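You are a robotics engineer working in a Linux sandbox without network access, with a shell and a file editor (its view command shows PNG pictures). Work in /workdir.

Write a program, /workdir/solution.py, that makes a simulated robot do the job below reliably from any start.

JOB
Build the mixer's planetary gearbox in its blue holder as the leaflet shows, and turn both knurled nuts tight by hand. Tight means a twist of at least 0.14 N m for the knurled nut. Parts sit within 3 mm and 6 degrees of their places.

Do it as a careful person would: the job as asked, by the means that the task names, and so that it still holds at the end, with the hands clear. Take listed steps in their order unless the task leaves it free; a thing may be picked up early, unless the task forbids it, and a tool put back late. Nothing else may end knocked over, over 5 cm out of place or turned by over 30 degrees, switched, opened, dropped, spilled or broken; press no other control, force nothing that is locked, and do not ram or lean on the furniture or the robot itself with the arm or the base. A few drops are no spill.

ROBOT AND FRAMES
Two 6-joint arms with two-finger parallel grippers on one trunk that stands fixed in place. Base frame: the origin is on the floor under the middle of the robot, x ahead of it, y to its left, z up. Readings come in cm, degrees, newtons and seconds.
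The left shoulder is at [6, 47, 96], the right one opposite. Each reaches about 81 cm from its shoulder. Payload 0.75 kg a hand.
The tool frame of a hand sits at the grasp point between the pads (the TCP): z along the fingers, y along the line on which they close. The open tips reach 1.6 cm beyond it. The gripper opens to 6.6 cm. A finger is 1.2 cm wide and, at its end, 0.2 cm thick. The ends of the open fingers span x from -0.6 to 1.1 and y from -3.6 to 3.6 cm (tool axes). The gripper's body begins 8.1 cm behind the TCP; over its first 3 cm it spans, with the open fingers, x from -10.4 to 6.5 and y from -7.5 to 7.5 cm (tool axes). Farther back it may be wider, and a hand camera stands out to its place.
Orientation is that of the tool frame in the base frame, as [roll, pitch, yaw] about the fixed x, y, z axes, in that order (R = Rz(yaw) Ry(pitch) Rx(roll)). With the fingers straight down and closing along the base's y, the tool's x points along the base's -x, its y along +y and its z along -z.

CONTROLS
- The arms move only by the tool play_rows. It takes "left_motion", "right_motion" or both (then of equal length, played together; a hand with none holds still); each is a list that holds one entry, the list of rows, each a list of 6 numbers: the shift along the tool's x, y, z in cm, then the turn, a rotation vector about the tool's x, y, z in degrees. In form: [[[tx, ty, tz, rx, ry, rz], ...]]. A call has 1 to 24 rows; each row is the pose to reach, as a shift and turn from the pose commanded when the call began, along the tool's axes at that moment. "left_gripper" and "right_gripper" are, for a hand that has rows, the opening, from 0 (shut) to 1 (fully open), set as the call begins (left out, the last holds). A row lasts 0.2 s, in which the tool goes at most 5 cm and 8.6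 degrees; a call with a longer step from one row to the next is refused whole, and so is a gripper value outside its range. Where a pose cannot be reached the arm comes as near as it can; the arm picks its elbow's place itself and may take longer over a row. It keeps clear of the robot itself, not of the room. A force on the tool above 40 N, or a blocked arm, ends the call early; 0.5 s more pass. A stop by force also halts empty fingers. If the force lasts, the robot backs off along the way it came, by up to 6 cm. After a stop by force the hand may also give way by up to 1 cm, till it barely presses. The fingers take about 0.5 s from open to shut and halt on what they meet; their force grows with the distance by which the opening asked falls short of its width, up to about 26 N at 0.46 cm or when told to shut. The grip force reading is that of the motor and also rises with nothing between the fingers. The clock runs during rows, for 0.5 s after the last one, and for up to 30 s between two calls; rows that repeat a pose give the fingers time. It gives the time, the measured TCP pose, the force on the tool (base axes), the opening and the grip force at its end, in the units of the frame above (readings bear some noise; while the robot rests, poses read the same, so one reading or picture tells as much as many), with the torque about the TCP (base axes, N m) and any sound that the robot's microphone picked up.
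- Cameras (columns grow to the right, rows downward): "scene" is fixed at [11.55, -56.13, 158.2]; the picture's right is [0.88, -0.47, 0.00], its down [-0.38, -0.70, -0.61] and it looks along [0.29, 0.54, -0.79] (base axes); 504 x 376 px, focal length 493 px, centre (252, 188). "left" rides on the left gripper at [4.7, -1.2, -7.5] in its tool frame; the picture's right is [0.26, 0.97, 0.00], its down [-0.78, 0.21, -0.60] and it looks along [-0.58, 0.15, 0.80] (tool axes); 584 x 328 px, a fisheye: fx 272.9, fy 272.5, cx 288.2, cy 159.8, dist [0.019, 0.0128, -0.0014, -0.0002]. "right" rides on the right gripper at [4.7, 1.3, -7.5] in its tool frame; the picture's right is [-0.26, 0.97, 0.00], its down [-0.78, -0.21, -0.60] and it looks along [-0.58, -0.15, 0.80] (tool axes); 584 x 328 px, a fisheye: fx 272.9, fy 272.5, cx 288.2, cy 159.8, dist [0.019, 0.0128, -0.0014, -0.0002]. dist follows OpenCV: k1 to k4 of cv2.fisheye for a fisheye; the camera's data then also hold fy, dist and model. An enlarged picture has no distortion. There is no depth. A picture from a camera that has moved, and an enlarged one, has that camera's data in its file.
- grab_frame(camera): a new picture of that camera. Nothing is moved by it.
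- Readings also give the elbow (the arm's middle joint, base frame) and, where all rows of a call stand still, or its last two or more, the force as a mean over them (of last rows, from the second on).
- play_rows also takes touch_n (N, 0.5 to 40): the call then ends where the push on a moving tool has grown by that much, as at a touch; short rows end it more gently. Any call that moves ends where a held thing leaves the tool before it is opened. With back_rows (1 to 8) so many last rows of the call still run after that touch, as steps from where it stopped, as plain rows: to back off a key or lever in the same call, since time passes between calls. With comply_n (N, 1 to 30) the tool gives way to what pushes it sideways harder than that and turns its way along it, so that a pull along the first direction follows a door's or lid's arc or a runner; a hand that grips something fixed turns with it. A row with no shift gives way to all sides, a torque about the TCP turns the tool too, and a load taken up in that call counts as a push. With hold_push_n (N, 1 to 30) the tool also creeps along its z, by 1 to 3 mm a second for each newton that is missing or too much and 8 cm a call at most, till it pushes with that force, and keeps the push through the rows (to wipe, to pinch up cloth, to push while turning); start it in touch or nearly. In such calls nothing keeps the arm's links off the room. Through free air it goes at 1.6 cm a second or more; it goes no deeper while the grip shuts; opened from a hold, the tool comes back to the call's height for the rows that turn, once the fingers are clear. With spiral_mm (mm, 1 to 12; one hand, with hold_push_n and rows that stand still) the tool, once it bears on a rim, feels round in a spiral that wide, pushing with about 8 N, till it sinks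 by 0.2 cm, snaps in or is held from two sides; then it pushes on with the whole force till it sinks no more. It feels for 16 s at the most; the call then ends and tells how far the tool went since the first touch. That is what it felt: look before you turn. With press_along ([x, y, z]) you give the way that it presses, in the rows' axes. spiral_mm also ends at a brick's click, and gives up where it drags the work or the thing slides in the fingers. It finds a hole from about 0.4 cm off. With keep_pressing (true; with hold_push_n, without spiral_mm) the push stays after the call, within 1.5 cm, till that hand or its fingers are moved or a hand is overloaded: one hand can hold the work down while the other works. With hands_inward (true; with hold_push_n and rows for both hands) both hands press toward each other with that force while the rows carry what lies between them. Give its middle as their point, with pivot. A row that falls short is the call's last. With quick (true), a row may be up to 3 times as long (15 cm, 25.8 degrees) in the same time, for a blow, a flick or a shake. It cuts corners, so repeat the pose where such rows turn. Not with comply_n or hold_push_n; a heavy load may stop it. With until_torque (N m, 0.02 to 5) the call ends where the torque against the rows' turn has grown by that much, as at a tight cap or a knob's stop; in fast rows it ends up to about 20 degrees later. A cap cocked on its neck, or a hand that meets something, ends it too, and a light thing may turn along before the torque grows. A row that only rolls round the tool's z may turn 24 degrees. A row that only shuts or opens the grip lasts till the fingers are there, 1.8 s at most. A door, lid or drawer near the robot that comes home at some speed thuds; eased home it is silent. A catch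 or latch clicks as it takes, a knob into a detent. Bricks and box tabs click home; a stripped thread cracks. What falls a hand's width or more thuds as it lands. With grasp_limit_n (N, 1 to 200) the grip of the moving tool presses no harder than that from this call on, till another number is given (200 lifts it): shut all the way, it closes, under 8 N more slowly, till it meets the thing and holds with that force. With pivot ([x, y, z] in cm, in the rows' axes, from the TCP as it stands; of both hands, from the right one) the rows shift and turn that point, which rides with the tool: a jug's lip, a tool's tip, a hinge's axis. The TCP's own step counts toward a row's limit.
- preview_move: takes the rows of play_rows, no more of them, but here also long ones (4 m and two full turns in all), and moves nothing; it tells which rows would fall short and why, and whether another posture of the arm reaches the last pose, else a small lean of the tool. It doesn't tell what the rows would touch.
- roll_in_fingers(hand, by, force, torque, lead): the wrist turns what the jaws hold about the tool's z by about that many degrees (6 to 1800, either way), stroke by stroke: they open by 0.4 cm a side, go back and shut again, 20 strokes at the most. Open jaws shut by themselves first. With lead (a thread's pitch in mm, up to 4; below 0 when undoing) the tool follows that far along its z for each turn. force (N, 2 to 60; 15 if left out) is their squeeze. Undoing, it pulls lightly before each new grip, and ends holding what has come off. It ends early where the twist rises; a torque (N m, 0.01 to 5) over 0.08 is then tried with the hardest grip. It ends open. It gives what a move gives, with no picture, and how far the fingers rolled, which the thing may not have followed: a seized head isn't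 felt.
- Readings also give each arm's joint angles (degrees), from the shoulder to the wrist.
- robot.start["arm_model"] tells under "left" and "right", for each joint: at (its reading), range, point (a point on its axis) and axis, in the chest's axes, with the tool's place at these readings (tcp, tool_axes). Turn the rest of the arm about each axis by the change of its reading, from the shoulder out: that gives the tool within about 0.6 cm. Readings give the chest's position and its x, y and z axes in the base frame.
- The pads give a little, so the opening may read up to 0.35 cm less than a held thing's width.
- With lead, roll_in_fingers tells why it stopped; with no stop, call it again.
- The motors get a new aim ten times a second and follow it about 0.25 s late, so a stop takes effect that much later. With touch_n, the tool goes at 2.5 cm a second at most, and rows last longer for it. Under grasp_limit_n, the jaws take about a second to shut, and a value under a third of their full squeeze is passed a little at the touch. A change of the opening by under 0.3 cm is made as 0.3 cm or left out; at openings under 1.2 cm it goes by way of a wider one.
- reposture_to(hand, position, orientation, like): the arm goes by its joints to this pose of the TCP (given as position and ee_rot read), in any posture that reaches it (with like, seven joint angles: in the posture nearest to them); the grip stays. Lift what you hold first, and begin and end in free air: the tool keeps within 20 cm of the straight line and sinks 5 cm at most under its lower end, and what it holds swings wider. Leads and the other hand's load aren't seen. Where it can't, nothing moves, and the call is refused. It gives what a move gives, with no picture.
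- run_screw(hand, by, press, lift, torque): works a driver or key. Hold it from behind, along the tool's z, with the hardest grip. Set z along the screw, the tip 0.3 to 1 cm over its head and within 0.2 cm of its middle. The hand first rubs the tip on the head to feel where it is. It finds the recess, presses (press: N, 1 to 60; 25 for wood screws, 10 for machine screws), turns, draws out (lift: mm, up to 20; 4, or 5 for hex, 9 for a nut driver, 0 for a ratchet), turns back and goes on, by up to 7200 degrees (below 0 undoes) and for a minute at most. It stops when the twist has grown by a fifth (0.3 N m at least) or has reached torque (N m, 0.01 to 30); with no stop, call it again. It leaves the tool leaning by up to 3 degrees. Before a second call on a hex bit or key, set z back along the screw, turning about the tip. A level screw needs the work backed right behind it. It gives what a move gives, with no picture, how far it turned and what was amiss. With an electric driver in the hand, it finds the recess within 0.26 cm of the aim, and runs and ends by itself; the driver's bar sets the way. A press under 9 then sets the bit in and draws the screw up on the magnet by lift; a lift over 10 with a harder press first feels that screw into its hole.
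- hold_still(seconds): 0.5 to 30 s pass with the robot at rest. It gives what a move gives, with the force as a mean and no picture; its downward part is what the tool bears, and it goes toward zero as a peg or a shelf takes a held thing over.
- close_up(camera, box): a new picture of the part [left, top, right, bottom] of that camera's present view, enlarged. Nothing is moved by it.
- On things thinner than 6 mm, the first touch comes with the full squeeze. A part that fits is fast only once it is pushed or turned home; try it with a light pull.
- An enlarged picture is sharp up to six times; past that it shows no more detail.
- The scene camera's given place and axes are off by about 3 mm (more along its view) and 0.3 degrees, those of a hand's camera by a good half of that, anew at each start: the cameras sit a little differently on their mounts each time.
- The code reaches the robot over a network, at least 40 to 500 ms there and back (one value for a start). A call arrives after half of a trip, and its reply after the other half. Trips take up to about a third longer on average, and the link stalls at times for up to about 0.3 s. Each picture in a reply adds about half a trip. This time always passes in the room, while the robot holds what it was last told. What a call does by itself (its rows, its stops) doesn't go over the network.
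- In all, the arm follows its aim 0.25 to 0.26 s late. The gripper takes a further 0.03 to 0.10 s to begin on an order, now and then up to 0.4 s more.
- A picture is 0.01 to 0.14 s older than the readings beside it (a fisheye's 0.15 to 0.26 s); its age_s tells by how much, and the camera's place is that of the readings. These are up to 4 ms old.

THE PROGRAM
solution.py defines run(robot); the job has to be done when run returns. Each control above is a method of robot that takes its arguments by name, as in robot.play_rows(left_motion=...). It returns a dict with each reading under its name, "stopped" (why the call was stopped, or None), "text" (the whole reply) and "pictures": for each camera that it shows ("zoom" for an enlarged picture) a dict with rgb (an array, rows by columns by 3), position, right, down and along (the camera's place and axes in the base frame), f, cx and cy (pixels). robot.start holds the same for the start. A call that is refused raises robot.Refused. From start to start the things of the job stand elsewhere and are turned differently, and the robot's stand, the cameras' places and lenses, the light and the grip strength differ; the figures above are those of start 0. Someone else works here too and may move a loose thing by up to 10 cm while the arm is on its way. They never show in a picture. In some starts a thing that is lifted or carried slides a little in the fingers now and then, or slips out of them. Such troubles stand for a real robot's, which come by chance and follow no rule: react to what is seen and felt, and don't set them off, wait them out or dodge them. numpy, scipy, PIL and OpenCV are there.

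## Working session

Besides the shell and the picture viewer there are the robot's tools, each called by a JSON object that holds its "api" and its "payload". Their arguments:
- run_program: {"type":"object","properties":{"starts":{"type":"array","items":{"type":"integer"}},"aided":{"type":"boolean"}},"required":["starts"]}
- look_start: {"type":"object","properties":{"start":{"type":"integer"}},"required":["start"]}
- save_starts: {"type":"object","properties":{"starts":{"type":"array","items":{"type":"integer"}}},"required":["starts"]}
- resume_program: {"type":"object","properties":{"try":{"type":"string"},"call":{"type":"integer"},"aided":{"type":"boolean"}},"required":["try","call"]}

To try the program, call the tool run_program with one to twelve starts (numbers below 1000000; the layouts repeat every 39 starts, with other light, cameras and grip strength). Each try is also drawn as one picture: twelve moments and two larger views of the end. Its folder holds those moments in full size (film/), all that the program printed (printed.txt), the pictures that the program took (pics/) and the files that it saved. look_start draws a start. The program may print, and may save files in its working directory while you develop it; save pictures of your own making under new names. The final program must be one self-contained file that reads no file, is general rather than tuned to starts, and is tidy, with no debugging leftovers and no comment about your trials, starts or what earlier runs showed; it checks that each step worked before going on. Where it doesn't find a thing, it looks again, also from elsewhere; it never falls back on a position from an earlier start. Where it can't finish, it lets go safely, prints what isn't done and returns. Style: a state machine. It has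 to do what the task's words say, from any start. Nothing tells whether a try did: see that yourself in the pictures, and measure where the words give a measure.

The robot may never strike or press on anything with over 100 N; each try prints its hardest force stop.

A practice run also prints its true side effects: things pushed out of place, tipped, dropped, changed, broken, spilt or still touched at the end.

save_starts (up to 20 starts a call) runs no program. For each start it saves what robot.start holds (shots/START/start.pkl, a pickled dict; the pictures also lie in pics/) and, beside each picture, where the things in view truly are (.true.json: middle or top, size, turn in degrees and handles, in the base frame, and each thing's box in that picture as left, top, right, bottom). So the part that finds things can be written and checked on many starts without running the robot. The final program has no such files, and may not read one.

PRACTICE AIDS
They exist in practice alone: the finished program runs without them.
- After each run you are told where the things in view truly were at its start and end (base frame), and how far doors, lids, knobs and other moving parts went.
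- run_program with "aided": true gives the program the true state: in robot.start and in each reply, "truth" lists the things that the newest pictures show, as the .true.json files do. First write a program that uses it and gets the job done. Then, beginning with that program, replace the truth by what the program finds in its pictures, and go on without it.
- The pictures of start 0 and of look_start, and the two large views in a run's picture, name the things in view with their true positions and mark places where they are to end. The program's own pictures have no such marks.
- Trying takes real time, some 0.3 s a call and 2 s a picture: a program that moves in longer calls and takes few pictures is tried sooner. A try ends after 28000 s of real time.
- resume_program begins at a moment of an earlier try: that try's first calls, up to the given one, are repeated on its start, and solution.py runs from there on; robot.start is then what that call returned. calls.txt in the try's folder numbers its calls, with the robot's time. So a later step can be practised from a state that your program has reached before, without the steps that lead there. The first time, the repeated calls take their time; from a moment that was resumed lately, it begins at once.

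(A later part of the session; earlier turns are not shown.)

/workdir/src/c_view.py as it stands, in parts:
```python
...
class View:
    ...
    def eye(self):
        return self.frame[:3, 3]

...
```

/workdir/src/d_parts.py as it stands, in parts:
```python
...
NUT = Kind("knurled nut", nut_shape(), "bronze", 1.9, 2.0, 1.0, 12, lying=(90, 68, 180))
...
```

{"api": "run_program", "payload": {"starts": [122,129,46,84,87,172,119,88], "aided": true}}

```text
start 122: the program ran to its end; ended at 548 s after 315 calls; force stops 0; side effects: gb cover is still touched; picture: runs/055_start122/film.png
truly, at the start (base frame, cm): gearbox housing middle [31.9, 18.1, 77.8], turned 27.0 degrees; large ball bearing middle [36.6, 3.5, 74.4], turned 107.0 degrees; output carrier middle [45.5, -3.8, 77.6], turned 40.0 degrees; black planet carrier middle [49.4, -19.1, 77.3], turned -92.0 degrees; motor pinion middle [30.6, -12.4, 75.9], turned 76.0 degrees; steel planet gear middle [39.2, -16.5, 74.6], turned -114.0 degrees; steel planet gear middle [33.9, -22.1, 74.6], turned 5.0 degrees; steel planet gear middle [26.8, -17.9, 74.6], turned 8.0 degrees; steel planet gear middle [28.6, -24.3, 74.6], turned 60.0 degrees; bronze planet gear middle [32.0, 1.3, 74.5], turned 12.0 degrees; bronze planet gear middle [39.4, -11.2, 74.5], turned -102.0 degrees; bronze planet gear middle [34.5, -15.7, 74.5], turned -39.0 degrees; tall black ring gear middle [36.1, 31.6, 75.0], turned -62.0 degrees; short bronze ring gear middle [46.2, 14.8, 74.7], turned 83.0 degrees; gearbox end cover middle [55.7, 27.5, 74.8], turned -5.0 degrees; small ball bearing middle [29.9, -31.9, 74.4], turned -80.0 degrees
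truly, at the end (base frame, cm): gearbox housing middle [45.1, 0.5, 80.2], turned 91.0 degrees; large ball bearing middle [36.6, 3.5, 74.4], turned 107.0 degrees; output carrier middle [40.3, -33.0, 77.0], turned -139.0 degrees; black planet carrier middle [49.4, -19.1, 77.3], turned -92.0 degrees; motor pinion middle [30.6, -12.4, 75.9], turned 76.0 degrees; steel planet gear middle [39.2, -16.5, 74.6], turned -114.0 degrees; steel planet gear middle [33.9, -22.1, 74.6], turned 5.0 degrees; steel planet gear middle [26.8, -17.9, 74.6], turned 8.0 degrees; steel planet gear middle [28.6, -24.3, 74.6], turned 60.0 degrees; bronze planet gear middle [32.0, 1.3, 74.5], turned 12.0 degrees; bronze planet gear middle [39.4, -11.2, 74.5], turned -102.0 degrees; bronze planet gear middle [34.5, -15.7, 74.5], turned -39.0 degrees; tall black ring gear middle [45.0, 0.6, 80.0], turned 91.0 degrees; short bronze ring gear middle [45.1, 0.5, 81.7], turned 91.0 degrees; gearbox end cover middle [45.0, 0.5, 87.9], turned -89.0 degrees; small ball bearing middle [29.9, -31.9, 74.4], turned -80.0 degrees
Traceback (most recent call last):
  File "solution.py", line 2585, in run
    try: job.run()
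         ~~~~~~~^^
  File "solution.py", line 1866, in run
    self.state = getattr(self, self.state.name.lower())()
                 ~~~~~~~~~~~~~~~~~~~~~~~~~~~~~~~~~~~~~~^^
  File "solution.py", line 2231, in insert
    height = watch(1.0)[0]
             ~~~~~^^^^^
  File "solution.py", line 2217, in watch
    self.check_grip(self.sight_gearbox(entry, search))
                    ~~~~~~~~~~~~~~~~~~^^^^^^^^^^^^^^^
  File "solution.py", line 2139, in sight_gearbox
    match, motion, frames = fit_gearbox(view, self.world.holder, self.built, in_front, point, reach)
                            ~~~~~~~~~~~^^^^^^^^^^^^^^^^^^^^^^^^^^^^^^^^^^^^^^^^^^^^^^^^^^^^^^^^^^^^^
  File "solution.py", line 1565, in fit_gearbox
    move(group, find_turn(view, group, parts, others, range(-40, 41, 8), 3, 0.12))
                ~~~~~~~~~^^^^^^^^^^^^^^^^^^^^^^^^^^^^^^^^^^^^^^^^^^^^^^^^^^^^^^^^
  File "solution.py", line 1534, in find_turn
    pivot, spread = group[0].frame[:3, 3], spread_of([0.03, 0.03, 0.002], [0.01, 0.01, doubt])
                    ~~~~~^^^
IndexError: list index out of range
built 3 []
real 590 s, cpu 74 s, calls 315

start 129: the program ran to its end; ended at 458 s after 256 calls; force stops 0; side effects: gb cover is still touched; picture: runs/055_start129/film.png
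truly, at the start (base frame, cm): gearbox housing middle [36.1, 11.7, 77.8], turned -115.0 degrees; large ball bearing middle [28.0, 12.4, 74.4], turned 34.0 degrees; output carrier middle [39.9, -27.6, 77.0], turned -53.0 degrees; black planet carrier middle [49.6, -18.8, 77.3], turned -90.0 degrees; motor pinion middle [33.8, -17.7, 75.9], turned -142.0 degrees; steel planet gear middle [37.4, -21.0, 74.6], turned -165.0 degrees; steel planet gear middle [28.1, -10.2, 74.6], turned 73.0 degrees; steel planet gear middle [30.4, -21.4, 74.6], turned -84.0 degrees; steel planet gear middle [32.3, -30.0, 74.6], turned -70.0 degrees; bronze planet gear middle [43.6, -10.1, 74.5], turned -159.0 degrees; bronze planet gear middle [38.5, -10.3, 74.5], turned -142.0 degrees; bronze planet gear middle [33.0, -9.7, 74.5], turned -96.0 degrees; tall black ring gear middle [32.0, 25.7, 75.0], turned 40.0 degrees; short bronze ring gear middle [54.6, 24.2, 74.7], turned 8.0 degrees; gearbox end cover middle [45.7, 33.8, 74.8], turned -93.0 degrees; small ball bearing middle [34.7, -0.1, 74.4], turned 29.0 degrees
truly, at the end (base frame, cm): gearbox housing middle [45.1, 0.5, 80.2], turned 90.0 degrees; large ball bearing middle [28.0, 12.4, 74.4], turned 34.0 degrees; output carrier middle [39.9, -27.6, 77.0], turned -53.0 degrees; black planet carrier middle [49.6, -18.8, 77.3], turned -90.0 degrees; motor pinion middle [33.8, -17.7, 75.9], turned -142.0 degrees; steel planet gear middle [37.4, -21.0, 74.6], turned -165.0 degrees; steel planet gear middle [28.1, -10.2, 74.6], turned 73.0 degrees; steel planet gear middle [30.4, -21.4, 74.6], turned -84.0 degrees; steel planet gear middle [32.3, -30.0, 74.6], turned -70.0 degrees; bronze planet gear middle [43.6, -10.1,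 74.5], turned -159.0 degrees; bronze planet gear middle [38.5, -10.3, 74.5], turned -142.0 degrees; bronze planet gear middle [33.0, -9.7, 74.5], turned -96.0 degrees; tall black ring gear middle [45.1, 0.5, 80.0], turned -90.0 degrees; short bronze ring gear middle [45.0, 0.5, 81.7], turned -90.0 degrees; gearbox end cover middle [45.2, 0.9, 87.4], turned 90.0 degrees; small ball bearing middle [34.7, -0.1, 74.4], turned 29.0 degrees
Traceback (most recent call last):
  File "solution.py", line 2585, in run
    try: job.run()
         ~~~~~~~^^
  File "solution.py", line 1866, in run
    self.state = getattr(self, self.state.name.lower())()
                 ~~~~~~~~~~~~~~~~~~~~~~~~~~~~~~~~~~~~~~^^
  File "solution.py", line 2231, in insert
    height = watch(1.0)[0]
             ~~~~~^^^^^
  File "solution.py", line 2217, in watch
    self.check_grip(self.sight_gearbox(entry, search))
                    ~~~~~~~~~~~~~~~~~~^^^^^^^^^^^^^^^
  File "solution.py", line 2139, in sight_gearbox
    match, motion, frames = fit_gearbox(view, self.world.holder, self.built, in_front, point, reach)
                            ~~~~~~~~~~~^^^^^^^^^^^^^^^^^^^^^^^^^^^^^^^^^^^^^^^^^^^^^^^^^^^^^^^^^^^^^
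  File "solution.py", line 1565, in fit_gearbox
    move(group, find_turn(view, group, parts, others, range(-40, 41, 8), 3, 0.12))
                ~~~~~~~~~^^^^^^^^^^^^^^^^^^^^^^^^^^^^^^^^^^^^^^^^^^^^^^^^^^^^^^^^
  File "solution.py", line 1534, in find_turn
    pivot, spread = group[0].frame[:3, 3], spread_of([0.03, 0.03, 0.002], [0.01, 0.01, doubt])
                    ~~~~~^^^
IndexError: list index out of range
built 3 []
real 514 s, cpu 69 s, calls 256

start 46: the program ran to its end; ended at 497 s after 276 calls; force stops 0; side effects: gb cover is still touched; picture: runs/055_start46/film.png
truly, at the start (base frame, cm): gearbox housing middle [43.9, 15.0, 77.8], turned 10.0 degrees; large ball bearing middle [53.7, 10.7, 74.4], turned -61.0 degrees; output carrier middle [41.1, 6.2, 77.0], turned -39.0 degrees; black planet carrier middle [56.3, -18.3, 77.3], turned -90.0 degrees; motor pinion middle [43.8, -13.3, 75.9], turned -168.0 degrees; steel planet gear middle [35.9, -10.2, 74.6], turned 97.0 degrees; steel planet gear middle [36.1, -20.0, 74.6], turned -72.0 degrees; steel planet gear middle [32.0, -14.9, 74.6], turned -32.0 degrees; steel planet gear middle [50.0, -31.9, 74.6], turned -121.0 degrees; bronze planet gear middle [41.2, -5.8, 74.5], turned -23.0 degrees; bronze planet gear middle [39.8, -1.6, 74.5], turned -66.0 degrees; bronze planet gear middle [45.0, -9.1, 74.5], turned 65.0 degrees; tall black ring gear middle [37.6, 28.7, 75.0], turned -27.0 degrees; short bronze ring gear middle [46.8, 28.1, 74.7], turned -91.0 degrees; gearbox end cover middle [56.4, 28.2, 74.8], turned 127.0 degrees; small ball bearing middle [41.0, -26.1, 74.4], turned -2.0 degrees
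truly, at the end (base frame, cm): gearbox housing middle [50.1, 0.6, 80.2], turned 91.0 degrees; large ball bearing middle [53.7, 10.7, 74.4], turned -61.0 degrees; output carrier middle [41.1, 6.2, 77.0], turned -39.0 degrees; black planet carrier middle [56.3, -18.3, 77.3], turned -90.0 degrees; motor pinion middle [43.8, -13.3, 75.9], turned -168.0 degrees; steel planet gear middle [35.9, -10.2, 74.6], turned 97.0 degrees; steel planet gear middle [36.1, -20.0, 74.6], turned -72.0 degrees; steel planet gear middle [32.0, -14.9, 74.6], turned -32.0 degrees; steel planet gear middle [50.0, -31.9, 74.6], turned -121.0 degrees; bronze planet gear middle [41.2, -5.8, 74.5], turned -23.0 degrees; bronze planet gear middle [39.8, -1.6, 74.5], turned -66.0 degrees; bronze planet gear middle [45.0, -9.1, 74.5], turned 65.0 degrees; tall black ring gear middle [50.1, 0.6, 80.0], turned 91.0 degrees; short bronze ring gear middle [50.1, 0.6, 81.7], turned 91.0 degrees; gearbox end cover middle [50.3, 0.8, 87.5], turned -89.0 degrees; small ball bearing middle [41.0, -26.1, 74.4], turned -2.0 degrees
Traceback (most recent call last):
  File "solution.py", line 2585, in run
    try: job.run()
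         ~~~~~~~^^
  File "solution.py", line 1866, in run
    self.state = getattr(self, self.state.name.lower())()
                 ~~~~~~~~~~~~~~~~~~~~~~~~~~~~~~~~~~~~~~^^
  File "solution.py", line 2231, in insert
    height = watch(1.0)[0]
             ~~~~~^^^^^
  File "solution.py", line 2217, in watch
    self.check_grip(self.sight_gearbox(entry, search))
                    ~~~~~~~~~~~~~~~~~~^^^^^^^^^^^^^^^
  File "solution.py", line 2139, in sight_gearbox
    match, motion, frames = fit_gearbox(view, self.world.holder, self.built, in_front, point, reach)
                            ~~~~~~~~~~~^^^^^^^^^^^^^^^^^^^^^^^^^^^^^^^^^^^^^^^^^^^^^^^^^^^^^^^^^^^^^
  File "solution.py", line 1565, in fit_gearbox
    move(group, find_turn(view, group, parts, others, range(-40, 41, 8), 3, 0.12))
                ~~~~~~~~~^^^^^^^^^^^^^^^^^^^^^^^^^^^^^^^^^^^^^^^^^^^^^^^^^^^^^^^^
  File "solution.py", line 1534, in find_turn
    pivot, spread = group[0].frame[:3, 3], spread_of([0.03, 0.03, 0.002], [0.01, 0.01, doubt])
                    ~~~~~^^^
IndexError: list index out of range
built 3 []
real 649 s, cpu 109 s, calls 276

start 84: the program ran to its end; ended at 574 s after 308 calls; force stops 0; side effects: gb cover is still touched; picture: runs/055_start84/film.png
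truly, at the start (base frame, cm): gearbox housing middle [35.3, 2.5, 77.8], turned 173.0 degrees; large ball bearing middle [32.3, -9.3, 74.4], turned -29.0 degrees; output carrier middle [43.6, -7.6, 77.0], turned 1.0 degrees; black planet carrier middle [55.6, -30.2, 77.3], turned -89.0 degrees; motor pinion middle [56.7, -43.8, 75.9], turned 21.0 degrees; steel planet gear middle [34.7, -20.8, 74.6], turned -101.0 degrees; steel planet gear middle [44.8, -31.1, 74.6], turned -170.0 degrees; steel planet gear middle [39.7, -32.8, 74.6], turned 42.0 degrees; steel planet gear middle [48.3, -39.1, 74.6], turned -18.0 degrees; bronze planet gear middle [42.8, -14.3, 74.5], turned -93.0 degrees; bronze planet gear middle [39.0, -19.5, 74.5], turned -54.0 degrees; bronze planet gear middle [41.0, -27.4, 74.5], turned -80.0 degrees; tall black ring gear middle [37.2, 14.5, 75.0], turned -161.0 degrees; short bronze ring gear middle [48.2, 4.0, 74.7], turned 9.0 degrees; gearbox end cover middle [48.6, 14.8, 74.8], turned -139.0 degrees; small ball bearing middle [34.0, -15.2, 74.4], turned -89.0 degrees
truly, at the end (base frame, cm): gearbox housing middle [50.1, -9.5, 80.2], turned -89.0 degrees; large ball bearing middle [32.3, -9.3, 74.4], turned -29.0 degrees; output carrier middle [39.5, -41.3, 77.0], turned -109.0 degrees; black planet carrier middle [55.6, -30.2, 77.3], turned -89.0 degrees; motor pinion middle [56.7, -43.8, 75.9], turned 21.0 degrees; steel planet gear middle [34.7, -20.8, 74.6], turned -101.0 degrees; steel planet gear middle [44.8, -31.1, 74.6], turned -170.0 degrees; steel planet gear middle [39.7, -32.8, 74.6], turned 42.0 degrees; steel planet gear middle [48.3, -39.1, 74.6], turned -18.0 degrees; bronze planet gear middle [42.8, -14.3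, 74.5], turned -93.0 degrees; bronze planet gear middle [39.0, -19.5, 74.5], turned -54.0 degrees; bronze planet gear middle [41.0, -27.4, 74.5], turned -80.0 degrees; tall black ring gear middle [50.1, -9.5, 80.0], turned -88.0 degrees; short bronze ring gear middle [50.1, -9.5, 81.7], turned 92.0 degrees; gearbox end cover middle [50.0, -9.4, 87.2], turned 91.0 degrees; small ball bearing middle [34.0, -15.2, 74.4], turned -89.0 degrees
Traceback (most recent call last):
  File "solution.py", line 2585, in run
    try: job.run()
         ~~~~~~~^^
  File "solution.py", line 1866, in run
    self.state = getattr(self, self.state.name.lower())()
                 ~~~~~~~~~~~~~~~~~~~~~~~~~~~~~~~~~~~~~~^^
  File "solution.py", line 2231, in insert
    height = watch(1.0)[0]
             ~~~~~^^^^^
  File "solution.py", line 2217, in watch
    self.check_grip(self.sight_gearbox(entry, search))
                    ~~~~~~~~~~~~~~~~~~^^^^^^^^^^^^^^^
  File "solution.py", line 2139, in sight_gearbox
    match, motion, frames = fit_gearbox(view, self.world.holder, self.built, in_front, point, reach)
                            ~~~~~~~~~~~^^^^^^^^^^^^^^^^^^^^^^^^^^^^^^^^^^^^^^^^^^^^^^^^^^^^^^^^^^^^^
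  File "solution.py", line 1565, in fit_gearbox
    move(group, find_turn(view, group, parts, others, range(-40, 41, 8), 3, 0.12))
                ~~~~~~~~~^^^^^^^^^^^^^^^^^^^^^^^^^^^^^^^^^^^^^^^^^^^^^^^^^^^^^^^^
  File "solution.py", line 1534, in find_turn
    pivot, spread = group[0].frame[:3, 3], spread_of([0.03, 0.03, 0.002], [0.01, 0.01, doubt])
                    ~~~~~^^^
IndexError: list index out of range
built 3 []
real 657 s, cpu 98 s, calls 308

start 87: the program ran to its end; ended at 461 s after 273 calls; force stops 0; side effects: gb cover is still touched; picture: runs/055_start87/film.png
truly, at the start (base frame, cm): gearbox housing middle [43.2, 12.4, 77.8], turned 120.0 degrees; large ball bearing middle [33.4, 7.0, 74.4], turned -142.0 degrees; output carrier middle [36.5, -28.6, 77.0], turned -58.0 degrees; black planet carrier middle [50.1, -19.1, 77.3], turned -92.0 degrees; motor pinion middle [56.2, -30.3, 75.9], turned 37.0 degrees; steel planet gear middle [34.8, -0.2, 74.6], turned -61.0 degrees; steel planet gear middle [27.1, -16.0, 74.6], turned 157.0 degrees; steel planet gear middle [33.8, -20.7, 74.6], turned 169.0 degrees; steel planet gear middle [28.4, -25.2, 74.6], turned -20.0 degrees; bronze planet gear middle [36.1, -5.4, 74.5], turned -71.0 degrees; bronze planet gear middle [28.5, -2.6, 74.5], turned -112.0 degrees; bronze planet gear middle [36.3, -13.7, 74.5], turned -92.0 degrees; tall black ring gear middle [35.1, 22.2, 75.0], turned -3.0 degrees; short bronze ring gear middle [46.2, 30.3, 74.7], turned 7.0 degrees; gearbox end cover middle [62.9, 29.4, 74.8], turned -17.0 degrees; small ball bearing middle [30.9, -9.2, 74.4], turned -40.0 degrees
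truly, at the end (base frame, cm): gearbox housing middle [45.1, 0.5, 80.2], turned -90.0 degrees; large ball bearing middle [33.4, 7.0, 74.4], turned -142.0 degrees; output carrier middle [36.5, -28.6, 77.0], turned -58.0 degrees; black planet carrier middle [50.1, -19.1, 77.3], turned -92.0 degrees; motor pinion middle [56.2, -30.3, 75.9], turned 37.0 degrees; steel planet gear middle [34.8, -0.2, 74.6], turned -61.0 degrees; steel planet gear middle [27.1, -16.0, 74.6], turned 157.0 degrees; steel planet gear middle [33.8, -20.7, 74.6], turned 169.0 degrees; steel planet gear middle [28.4, -25.2, 74.6], turned -20.0 degrees; bronze planet gear middle [36.1, -5.4, 74.5], turned -71.0 degrees; bronze planet gear middle [28.5, -2.6, 74.5], turned -112.0 degrees; bronze planet gear middle [36.3, -13.7, 74.5], turned -92.0 degrees; tall black ring gear middle [45.2, 0.4, 80.0], turned 90.0 degrees; short bronze ring gear middle [45.1, 0.4, 81.7], turned -90.0 degrees; gearbox end cover middle [45.1, 0.8, 87.5], turned -89.0 degrees; small ball bearing middle [30.9, -9.2, 74.4], turned -40.0 degrees
Traceback (most recent call last):
  File "solution.py", line 2585, in run
    try: job.run()
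         ~~~~~~~^^
  File "solution.py", line 1866, in run
    self.state = getattr(self, self.state.name.lower())()
                 ~~~~~~~~~~~~~~~~~~~~~~~~~~~~~~~~~~~~~~^^
  File "solution.py", line 2231, in insert
    height = watch(1.0)[0]
             ~~~~~^^^^^
  File "solution.py", line 2217, in watch
    self.check_grip(self.sight_gearbox(entry, search))
                    ~~~~~~~~~~~~~~~~~~^^^^^^^^^^^^^^^
  File "solution.py", line 2139, in sight_gearbox
    match, motion, frames = fit_gearbox(view, self.world.holder, self.built, in_front, point, reach)
                            ~~~~~~~~~~~^^^^^^^^^^^^^^^^^^^^^^^^^^^^^^^^^^^^^^^^^^^^^^^^^^^^^^^^^^^^^
  File "solution.py", line 1565, in fit_gearbox
    move(group, find_turn(view, group, parts, others, range(-40, 41, 8), 3, 0.12))
                ~~~~~~~~~^^^^^^^^^^^^^^^^^^^^^^^^^^^^^^^^^^^^^^^^^^^^^^^^^^^^^^^^
  File "solution.py", line 1534, in find_turn
    pivot, spread = group[0].frame[:3, 3], spread_of([0.03, 0.03, 0.002], [0.01, 0.01, doubt])
                    ~~~~~^^^
IndexError: list index out of range
built 3 []
real 605 s, cpu 98 s, calls 273

start 172: the program ran to its end; ended at 529 s after 284 calls; force stops 0; side effects: gb cover is still touched; picture: runs/055_start172/film.png
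truly, at the start (base frame, cm): gearbox housing middle [32.8, 11.4, 77.8], turned 93.0 degrees; large ball bearing middle [46.9, 18.1, 74.4], turned 46.0 degrees; output carrier middle [50.1, 8.2, 77.0], turned 142.0 degrees; black planet carrier middle [49.2, -15.7, 77.3], turned -88.0 degrees; motor pinion middle [52.9, 2.0, 75.9], turned 157.0 degrees; steel planet gear middle [39.6, -16.6, 74.6], turned -47.0 degrees; steel planet gear middle [31.7, 4.2, 74.6], turned -106.0 degrees; steel planet gear middle [28.8, -12.7, 74.6], turned -69.0 degrees; steel planet gear middle [36.9, -30.2, 74.6], turned 58.0 degrees; bronze planet gear middle [40.0, 12.9, 74.5], turned 20.0 degrees; bronze planet gear middle [36.4, -1.2, 74.5], turned -4.0 degrees; bronze planet gear middle [38.6, -9.4, 74.5], turned -95.0 degrees; tall black ring gear middle [30.3, 33.8, 75.0], turned -94.0 degrees; short bronze ring gear middle [40.7, 30.4, 74.7], turned -19.0 degrees; gearbox end cover middle [61.7, 34.2, 74.8], turned -2.0 degrees; small ball bearing middle [57.8, -19.3, 74.4], turned -88.0 degrees
truly, at the end (base frame, cm): gearbox housing middle [45.1, 5.6, 80.2], turned 88.0 degrees; large ball bearing middle [46.9, 18.1, 74.4], turned 46.0 degrees; output carrier middle [33.5, 22.9, 77.0], turned 62.0 degrees; black planet carrier middle [49.2, -15.7, 77.3], turned -88.0 degrees; motor pinion middle [52.9, 2.0, 75.9], turned 157.0 degrees; steel planet gear middle [39.6, -16.6, 74.6], turned -47.0 degrees; steel planet gear middle [31.7, 4.2, 74.6], turned -106.0 degrees; steel planet gear middle [28.8, -12.7, 74.6], turned -69.0 degrees; steel planet gear middle [36.9, -30.2, 74.6], turned 58.0 degrees; bronze planet gear middle [40.0, 12.9, 74.5], turned 20.0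 degrees; bronze planet gear middle [36.4, -1.2, 74.5], turned -4.0 degrees; bronze planet gear middle [38.6, -9.4, 74.5], turned -95.0 degrees; tall black ring gear middle [45.1, 5.6, 80.0], turned 89.0 degrees; short bronze ring gear middle [45.1, 5.6, 81.7], turned 89.0 degrees; gearbox end cover middle [44.9, 5.5, 87.7], turned 89.0 degrees; small ball bearing middle [57.8, -19.3, 74.4], turned -88.0 degrees
Traceback (most recent call last):
  File "solution.py", line 2585, in run
    try: job.run()
         ~~~~~~~^^
  File "solution.py", line 1866, in run
    self.state = getattr(self, self.state.name.lower())()
                 ~~~~~~~~~~~~~~~~~~~~~~~~~~~~~~~~~~~~~~^^
  File "solution.py", line 2231, in insert
    height = watch(1.0)[0]
             ~~~~~^^^^^
  File "solution.py", line 2217, in watch
    self.check_grip(self.sight_gearbox(entry, search))
                    ~~~~~~~~~~~~~~~~~~^^^^^^^^^^^^^^^
  File "solution.py", line 2139, in sight_gearbox
    match, motion, frames = fit_gearbox(view, self.world.holder, self.built, in_front, point, reach)
                            ~~~~~~~~~~~^^^^^^^^^^^^^^^^^^^^^^^^^^^^^^^^^^^^^^^^^^^^^^^^^^^^^^^^^^^^^
  File "solution.py", line 1565, in fit_gearbox
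    move(group, find_turn(view, group, parts, others, range(-40, 41, 8), 3, 0.12))
                ~~~~~~~~~^^^^^^^^^^^^^^^^^^^^^^^^^^^^^^^^^^^^^^^^^^^^^^^^^^^^^^^^
  File "solution.py", line 1534, in find_turn
    pivot, spread = group[0].frame[:3, 3], spread_of([0.03, 0.03, 0.002], [0.01, 0.01, doubt])
                    ~~~~~^^^
IndexError: list index out of range
built 3 []
real 649 s, cpu 102 s, calls 284

start 119: the program ran to its end; ended at 449 s after 260 calls; force stops 0; side effects: gb cover is still touched; picture: runs/055_start119/film.png
truly, at the start (base frame, cm): gearbox housing middle [33.2, 3.2, 77.8], turned -26.0 degrees; large ball bearing middle [29.2, 11.4, 74.4], turned -5.0 degrees; output carrier middle [40.3, -39.1, 77.0], turned -105.0 degrees; black planet carrier middle [50.7, -20.8, 77.3], turned -91.0 degrees; motor pinion middle [32.6, -14.4, 75.9], turned 102.0 degrees; steel planet gear middle [29.4, -12.3, 74.6], turned 110.0 degrees; steel planet gear middle [32.7, -17.9, 74.6], turned 177.0 degrees; steel planet gear middle [33.7, -29.1, 74.6], turned -140.0 degrees; steel planet gear middle [45.1, -30.5, 74.6], turned 0.0 degrees; bronze planet gear middle [38.4, -4.5, 74.5], turned -172.0 degrees; bronze planet gear middle [31.8, -6.4, 74.5], turned 99.0 degrees; bronze planet gear middle [44.9, -18.7, 74.5], turned 14.0 degrees; tall black ring gear middle [35.6, 29.0, 75.0], turned -100.0 degrees; short bronze ring gear middle [38.1, 16.5, 74.7], turned -124.0 degrees; gearbox end cover middle [59.2, 29.8, 74.8], turned -164.0 degrees; small ball bearing middle [61.1, -27.5, 74.4], turned 13.0 degrees
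truly, at the end (base frame, cm): gearbox housing middle [45.1, 0.5, 80.2], turned 88.0 degrees; large ball bearing middle [29.2, 11.4, 74.4], turned -5.0 degrees; output carrier middle [40.3, -39.1, 77.0], turned -105.0 degrees; black planet carrier middle [50.7, -20.8, 77.3], turned -91.0 degrees; motor pinion middle [32.6, -14.4, 75.9], turned 102.0 degrees; steel planet gear middle [29.4, -12.3, 74.6], turned 110.0 degrees; steel planet gear middle [32.7, -17.9, 74.6], turned 177.0 degrees; steel planet gear middle [33.7, -29.1, 74.6], turned -140.0 degrees; steel planet gear middle [45.1, -30.5, 74.6], turned 0.0 degrees; bronze planet gear middle [38.4, -4.5, 74.5], turned -172.0 degrees; bronze planet gear middle [31.8, -6.4, 74.5], turned 99.0 degrees; bronze planet gear middle [44.9, -18.7, 74.5], turned 14.0 degrees; tall black ring gear middle [45.1, 0.5, 80.0], turned 88.0 degrees; short bronze ring gear middle [45.1, 0.4, 81.7], turned 87.0 degrees; gearbox end cover middle [45.2, 0.8, 87.5], turned 89.0 degrees; small ball bearing middle [61.1, -27.5, 74.4], turned 13.0 degrees
Traceback (most recent call last):
  File "solution.py", line 2585, in run
    try: job.run()
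         ~~~~~~~^^
  File "solution.py", line 1866, in run
    self.state = getattr(self, self.state.name.lower())()
                 ~~~~~~~~~~~~~~~~~~~~~~~~~~~~~~~~~~~~~~^^
  File "solution.py", line 2231, in insert
    height = watch(1.0)[0]
             ~~~~~^^^^^
  File "solution.py", line 2217, in watch
    self.check_grip(self.sight_gearbox(entry, search))
                    ~~~~~~~~~~~~~~~~~~^^^^^^^^^^^^^^^
  File "solution.py", line 2139, in sight_gearbox
    match, motion, frames = fit_gearbox(view, self.world.holder, self.built, in_front, point, reach)
                            ~~~~~~~~~~~^^^^^^^^^^^^^^^^^^^^^^^^^^^^^^^^^^^^^^^^^^^^^^^^^^^^^^^^^^^^^
  File "solution.py", line 1565, in fit_gearbox
    move(group, find_turn(view, group, parts, others, range(-40, 41, 8), 3, 0.12))
                ~~~~~~~~~^^^^^^^^^^^^^^^^^^^^^^^^^^^^^^^^^^^^^^^^^^^^^^^^^^^^^^^^
  File "solution.py", line 1534, in find_turn
    pivot, spread = group[0].frame[:3, 3], spread_of([0.03, 0.03, 0.002], [0.01, 0.01, doubt])
                    ~~~~~^^^
IndexError: list index out of range
built 3 []
real 504 s, cpu 68 s, calls 260

start 88: the program ran to its end; ended at 563 s after 329 calls; force stops 0; side effects: gb cover is still touched; gb cover does not stay where it was left; picture: runs/055_start88/film.png
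truly, at the start (base frame, cm): gearbox housing middle [39.7, 8.2, 77.8], turned -90.0 degrees; large ball bearing middle [40.6, -2.3, 74.4], turned 86.0 degrees; output carrier middle [55.5, 10.6, 77.0], turned 0.0 degrees; black planet carrier middle [60.5, -21.9, 77.3], turned -87.0 degrees; motor pinion middle [44.3, -6.1, 75.9], turned -168.0 degrees; steel planet gear middle [40.1, -11.5, 74.6], turned 136.0 degrees; steel planet gear middle [38.5, -16.7, 74.6], turned 98.0 degrees; steel planet gear middle [40.4, -31.5, 74.6], turned -113.0 degrees; steel planet gear middle [43.5, -38.2, 74.6], turned 154.0 degrees; bronze planet gear middle [48.4, -9.2, 74.5], turned -159.0 degrees; bronze planet gear middle [53.8, -19.2, 74.5], turned -86.0 degrees; bronze planet gear middle [55.1, -26.2, 74.5], turned -93.0 degrees; tall black ring gear middle [41.5, 21.1, 75.0], turned 33.0 degrees; short bronze ring gear middle [52.2, 23.8, 74.7], turned -74.0 degrees; gearbox end cover middle [69.8, 23.6, 74.8], turned -119.0 degrees; small ball bearing middle [45.3, -15.9, 74.4], turned 37.0 degrees
truly, at the end (base frame, cm): gearbox housing middle [55.1, -4.4, 80.2], turned -90.0 degrees; large ball bearing middle [40.6, -2.3, 74.4], turned 86.0 degrees; output carrier middle [55.5, 10.6, 77.0], turned 0.0 degrees; black planet carrier middle [60.5, -21.9, 77.3], turned -87.0 degrees; motor pinion middle [44.3, -6.1, 75.9], turned -168.0 degrees; steel planet gear middle [40.1, -11.5, 74.6], turned 136.0 degrees; steel planet gear middle [38.5, -16.7, 74.6], turned 98.0 degrees; steel planet gear middle [40.4, -31.5, 74.6], turned -113.0 degrees; steel planet gear middle [43.5, -38.2, 74.6], turned 154.0 degrees; bronze planet gear middle [48.4, -9.2, 74.5],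 turned -159.0 degrees; bronze planet gear middle [53.8, -19.2, 74.5], turned -86.0 degrees; bronze planet gear middle [55.1, -26.2, 74.5], turned -93.0 degrees; tall black ring gear middle [55.1, -4.4, 80.0], turned -90.0 degrees; short bronze ring gear middle [55.1, -4.4, 81.7], turned -90.0 degrees; gearbox end cover middle [55.0, -4.5, 87.8], turned -91.0 degrees; small ball bearing middle [45.3, -15.9, 74.4], turned 37.0 degrees
Traceback (most recent call last):
  File "solution.py", line 2585, in run
    try: job.run()
         ~~~~~~~^^
  File "solution.py", line 1866, in run
    self.state = getattr(self, self.state.name.lower())()
                 ~~~~~~~~~~~~~~~~~~~~~~~~~~~~~~~~~~~~~~^^
  File "solution.py", line 2231, in insert
    height = watch(1.0)[0]
             ~~~~~^^^^^
  File "solution.py", line 2217, in watch
    self.check_grip(self.sight_gearbox(entry, search))
                    ~~~~~~~~~~~~~~~~~~^^^^^^^^^^^^^^^
  File "solution.py", line 2139, in sight_gearbox
    match, motion, frames = fit_gearbox(view, self.world.holder, self.built, in_front, point, reach)
                            ~~~~~~~~~~~^^^^^^^^^^^^^^^^^^^^^^^^^^^^^^^^^^^^^^^^^^^^^^^^^^^^^^^^^^^^^
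  File "solution.py", line 1565, in fit_gearbox
    move(group, find_turn(view, group, parts, others, range(-40, 41, 8), 3, 0.12))
                ~~~~~~~~~^^^^^^^^^^^^^^^^^^^^^^^^^^^^^^^^^^^^^^^^^^^^^^^^^^^^^^^^
  File "solution.py", line 1534, in find_turn
    pivot, spread = group[0].frame[:3, 3], spread_of([0.03, 0.03, 0.002], [0.01, 0.01, doubt])
                    ~~~~~^^^
IndexError: list index out of range
built 3 []
real 685 s, cpu 122 s, calls 329
```

```bash
cd /workdir; cat src/g_see.py; ls runs/055*/state*; cat mk2
```

```text
# ----------------------------------------------------------------------------------------------
# Finding the holder, and learning from it how the arms and cameras lie off their readings.
# ----------------------------------------------------------------------------------------------


class SceneCamera:
    def __init__(self, robot):
        self.robot = robot
        self.lens = View(robot.start["pictures"]["scene"])

    def look_wide(self):
        return View(self.robot.grab_frame(camera="scene")["pictures"]["scene"], bench=self.lens.bench)

    def look(self, point, radius):
        box = self.lens.box_round(point, radius)
        return View(self.robot.close_up(camera="scene", box=box)["pictures"]["zoom"], bench=self.lens.bench)


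def blobs(mask, least):
    count, labels, stats, middles = cv2.connectedComponentsWithStats(mask.astype(np.uint8))
    return [(labels == k, middles[k]) for k in range(1, count) if stats[k, 4] >= least]


def holder_guesses(view):
    """Places on the bench where something blue of about the holder's size lies."""
    guesses = []
    for mask, middle in blobs(view.colours["blue"], 40):
        place = view.on_level(middle, BENCH + 1.5)
        if 15 < mask.sum() / view.scale(place) ** 2 < 200 and abs(place[1]) < 30 and place[0] < 66:
            guesses.append(pose([*place[:2], BENCH]))
    return guesses


def fit_holder(view, frame, spread, search):
    first = fit([view], [(HOLDER, frame)], frame[:3, 3], spread, search=search, reach=0.6, grain=0.12)
    frame = first.motion @ frame
    second = fit([view], [(HOLDER, frame)], frame[:3, 3], spread, reach=0.25)
    second.motion = second.motion @ first.motion
    return second


def seek_holder(camera, tilt):
    """The holder's pose as seen by a camera whose own tilt is known so well, or None."""
    for guess in holder_guesses(camera.look_wide()):
        view = camera.look(guess[:3, 3] + 2 * UP, 9)
        found = fit_holder(view, guess, spread_of([3, 3, tilt], [tilt, tilt, 2 + tilt]), 5)
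        if found.match > 0.55:
            return pose([*(found.motion @ guess)[:2, 3], BENCH], yaw=yaw_of(found.motion))
    return None


def solve_offsets(arms, sights, seen):
    """Joint offsets of the arms, and the holder's pose, from sights of it: each the arm, its
    angles and the holder's pose in its camera's frame."""
    def holder_of(values):
        return pose(seen[:3, 3] + values[:3], yaw=yaw_of(seen) + values[3])

    def misses(values):
        offsets = dict(zip(arms, values[4:].reshape(-1, 6)))
        found = [values[:4] / (0.5, 0.5, 0.05, 0.4), values[4:] / 3]
        for arm, angles, holder in sights:
            believed = arm.chain.forward(angles + offsets[arm]) @ arm.mount @ holder
            found.append(gap(believed, holder_of(values)) / np.repeat([0.2, 0.4], 3))
        return np.concatenate(found)

    values = least_squares(misses, np.zeros(4 + 6 * len(arms)), loss="soft_l1").x
    for arm, offsets in zip(arms, values[4:].reshape(-1, 6)):
        arm.offsets = offsets
    return holder_of(values)


def fit_fingers(views):
    """Where the open fingers are in views that are placed in the tool's frame."""
    def tried(share):
        start = pose(share * (views[0].eye - PINCH))
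        found = fit(views, [(fingers(FULL_OPENING), start)], np.zeros(3), spread_of(0.25, 0.01),
                    search=0.6, reach=0.25)
        return found.match, found.motion @ start

    return best(map(tried, np.linspace(-0.06, 0.06, 5)))


def move(things, motion):
    for thing in things:
        thing.frame = motion @ thing.frame


def find_turn(view, group, parts, others, angles, doubt, reach):
    """The motion by which a group among the parts has turned about its axis, tried from these angles."""
    pivot, spread = group[0].frame[:3, 3], spread_of([0.03, 0.03, 0.002], [0.01, 0.01, doubt])
    others = others + [(*thing.body, 0.02) for thing in parts if thing not in group]

    def tried(angle):
        start = nudge(np.r_[0, 0, 0, 0, 0, angle], pivot)
        bodies = [(thing.kind.shape, start @ thing.frame) for thing in group]
        found = fit([view], bodies, pivot, spread, others, reach=reach)
        return (found.match - 0.25) * found.count - 6 * (angle != 0), found.motion @ start

    match, motion = best(map(tried, angles))
    note("turned", group[0].kind.name, match, gap(motion @ group[0].frame, group[0].frame))
    return motion


def fit_gearbox(view, holder, built, in_front, point, search):
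    """How well the gearbox matches a view, the motion by which it appears moved, and its parts'
    poses. It has some play in its holder, and the carrier on top turns freely with its planets."""
    motion, parts = np.eye(4), [replace(thing) for thing in built]
    casing = [thing for thing in parts if thing.kind.eared]
    carriers = [[thing for thing in parts[carrier:] if not thing.kind.eared]
                for carrier, covered in ((2, 7), (8, 13)) if carrier < len(parts) <= covered]
    for search in (search, 0):
        bodies = [(HOLDER, motion @ holder)] + [thing.body for thing in parts]
        found = fit([view], bodies, point, spread_of(0.4, 0.7), in_front, search, 0.25)
        note("gearbox", found.match, found.count, gap(found.motion @ pose(point), pose(point)))
        motion = found.motion @ motion
        move(parts, found.motion)
        others = [*in_front, (HOLDER, motion @ holder, 0)]
        if casing:
            move(parts, find_turn(view, casing, parts, others, (0, -3, 3), 1, 0.15))
        for group in carriers:
            move(group, find_turn(view, group, parts, others, range(-40, 41, 8), 3, 0.12))
        if found.match > 0.5:
            break
    return found.match, motion, [inverse(motion) @ thing.frame for thing in parts]


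def resting_spread(kind, frame, shift, rise):
    """How far off a part may be that lies about so on something."""
    spread = spread_of([shift, shift, rise], [2.5, 2.5, 4] if tipped(frame) else 0.4)
    spread[3:, 3:] += 16 * bool(kind.period) * np.outer(frame[:3, 2], frame[:3, 2])
    return spread


def best(tries):
    return max(tries, key=lambda entry: entry[0])


def refine(views, kind, frame, spread, others=(), search=0.0, reach=0.2):
    found = fit(views, [(kind.shape, frame)], kind.middle(frame), spread, others, search, reach, 0.05)
    return found.match, found.motion @ frame


def fit_part(view, kind, frame, spread, others=(), search=0.0):
    """A part's best match and pose near a frame. Its teeth and its close-lying rims are easily
    taken one for another, so the fit starts from several turns and distances."""
    _, frame = best(refine([view], kind, frame @ pose(yaw=angle), spread, others, search)
                    for angle in kind.phases)
    to_eye = view.eye - carry(frame, UP * kind.height)
    return best(refine([view], kind, shifted(frame, share * to_eye), spread, others, reach=0.06)
                for share in (-0.025, 0, 0.025))


def fit_slid(view, kind, frame, tool):
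    """The best match and pose of a part that may have slid and tilted between the pads."""
    pinch, spread = carry(tool, PINCH), spread_of(0.25, 3)
    return best(refine([view], kind, nudge(np.r_[-UP * sunk, tool[:3, 1] * tilt], pinch) @ frame, spread, search=0.7)
                for sunk, tilt in itertools.product((-0.4, 0, 0.4, 0.8), (0, -7, 7, -15, 15)))


def fit_caught(views, kind, seat, entry, others):
    """The best match and pose of a part that may be caught anywhere on the way to its seat."""
    def tried(frame, *searches):
        for search in searches:
            match, frame = refine(views, kind, frame, spread_of(0.4, 4), others, search, 0.4)
        return match, frame

    tilts = [np.zeros(3), *(heading(np.arange(6) * 60.0) * 12), *(heading(np.arange(8) * 45.0) * 25)]
    tries = [tried(shifted(nudge(np.r_[0, 0, 0, tilt], carry(seat, UP * kind.grip)) @ seat, UP * height), 1.5)
             for tilt in tilts for height in np.arange(0, entry + 0.7, 0.5)]
    _, frame = best(tried(frame, 0, 0, 0) for _, frame in sorted(tries, key=lambda entry: -entry[0])[:8])
    return best(refine(views, kind, frame @ pose(yaw=angle), spread_of(0.2, 3), others) for angle in kind.phases)
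runs/055_start119/state_0084.pkl
runs/055_start119/state_0131.pkl
runs/055_start119/state_0189.pkl
runs/055_start119/state_0238.pkl
runs/055_start122/state_0088.pkl
runs/055_start122/state_0164.pkl
runs/055_start122/state_0233.pkl
runs/055_start122/state_0292.pkl
runs/055_start129/state_0085.pkl
runs/055_start129/state_0122.pkl
runs/055_start129/state_0182.pkl
runs/055_start129/state_0237.pkl
runs/055_start172/state_0090.pkl
runs/055_start172/state_0161.pkl
runs/055_start172/state_0218.pkl
runs/055_start172/state_0263.pkl
runs/055_start46/state_0095.pkl
runs/055_start46/state_0133.pkl
runs/055_start46/state_0188.pkl
runs/055_start46/state_0240.pkl
runs/055_start84/state_0087.pkl
runs/055_start84/state_0180.pkl
runs/055_start84/state_0235.pkl
runs/055_start84/state_0286.pkl
runs/055_start87/state_0093.pkl
runs/055_start87/state_0134.pkl
runs/055_start87/state_0183.pkl
runs/055_start87/state_0249.pkl
runs/055_start88/state_0092.pkl
runs/055_start88/state_0132.pkl
runs/055_start88/state_0183.pkl
runs/055_start88/state_0266.pkl
#!/bin/sh
# mk2 "run:call run:call" modules : resumes from whichever checkpoint matches the start's time
cd /workdir; RS="$1"; shift; ./mk "$@"; python3 - >> solution.py <<P
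import glob,base64,pickle
d={}
for rc in '$RS'.split():
    r,c=rc.split(':'); f=glob.glob('runs/%s/state_%04d.pkl'%(r,int(c)))[0]
    L=pickle.load(open('runs/%s/log.pkl'%r,'rb')); x=[l for l in L if 'name' in l and l['n']<=int(c) and 'left_position' in l['r']][-1]['r']
    d[x['time_s']]=base64.b64encode(open(f,'rb').read())
print('RESUMES=%r'%d)
print('''_run=run
def run(robot):
    global RESUME
    t=robot.start.get('time_s') or robot.hold_still(seconds=.5)['time_s']
    RESUME=RESUMES[min(RESUMES,key=lambda k:abs(k-t))]; _run(robot)''')
P
[ -n "$U" ] && echo "UPTO=$U" >> solution.py; python3 -m py_compile solution.py
```

```bash
cd /workdir; cat >> dev/n8.py <<'E'
_ft=find_turn
def find_turn(view,group,*a): return _ft(view,group,*a) if group and (group[0].kind is not NUT) else np.eye(4)
E
./mk harness n0 t1 n8
```

```text
(no output)
```

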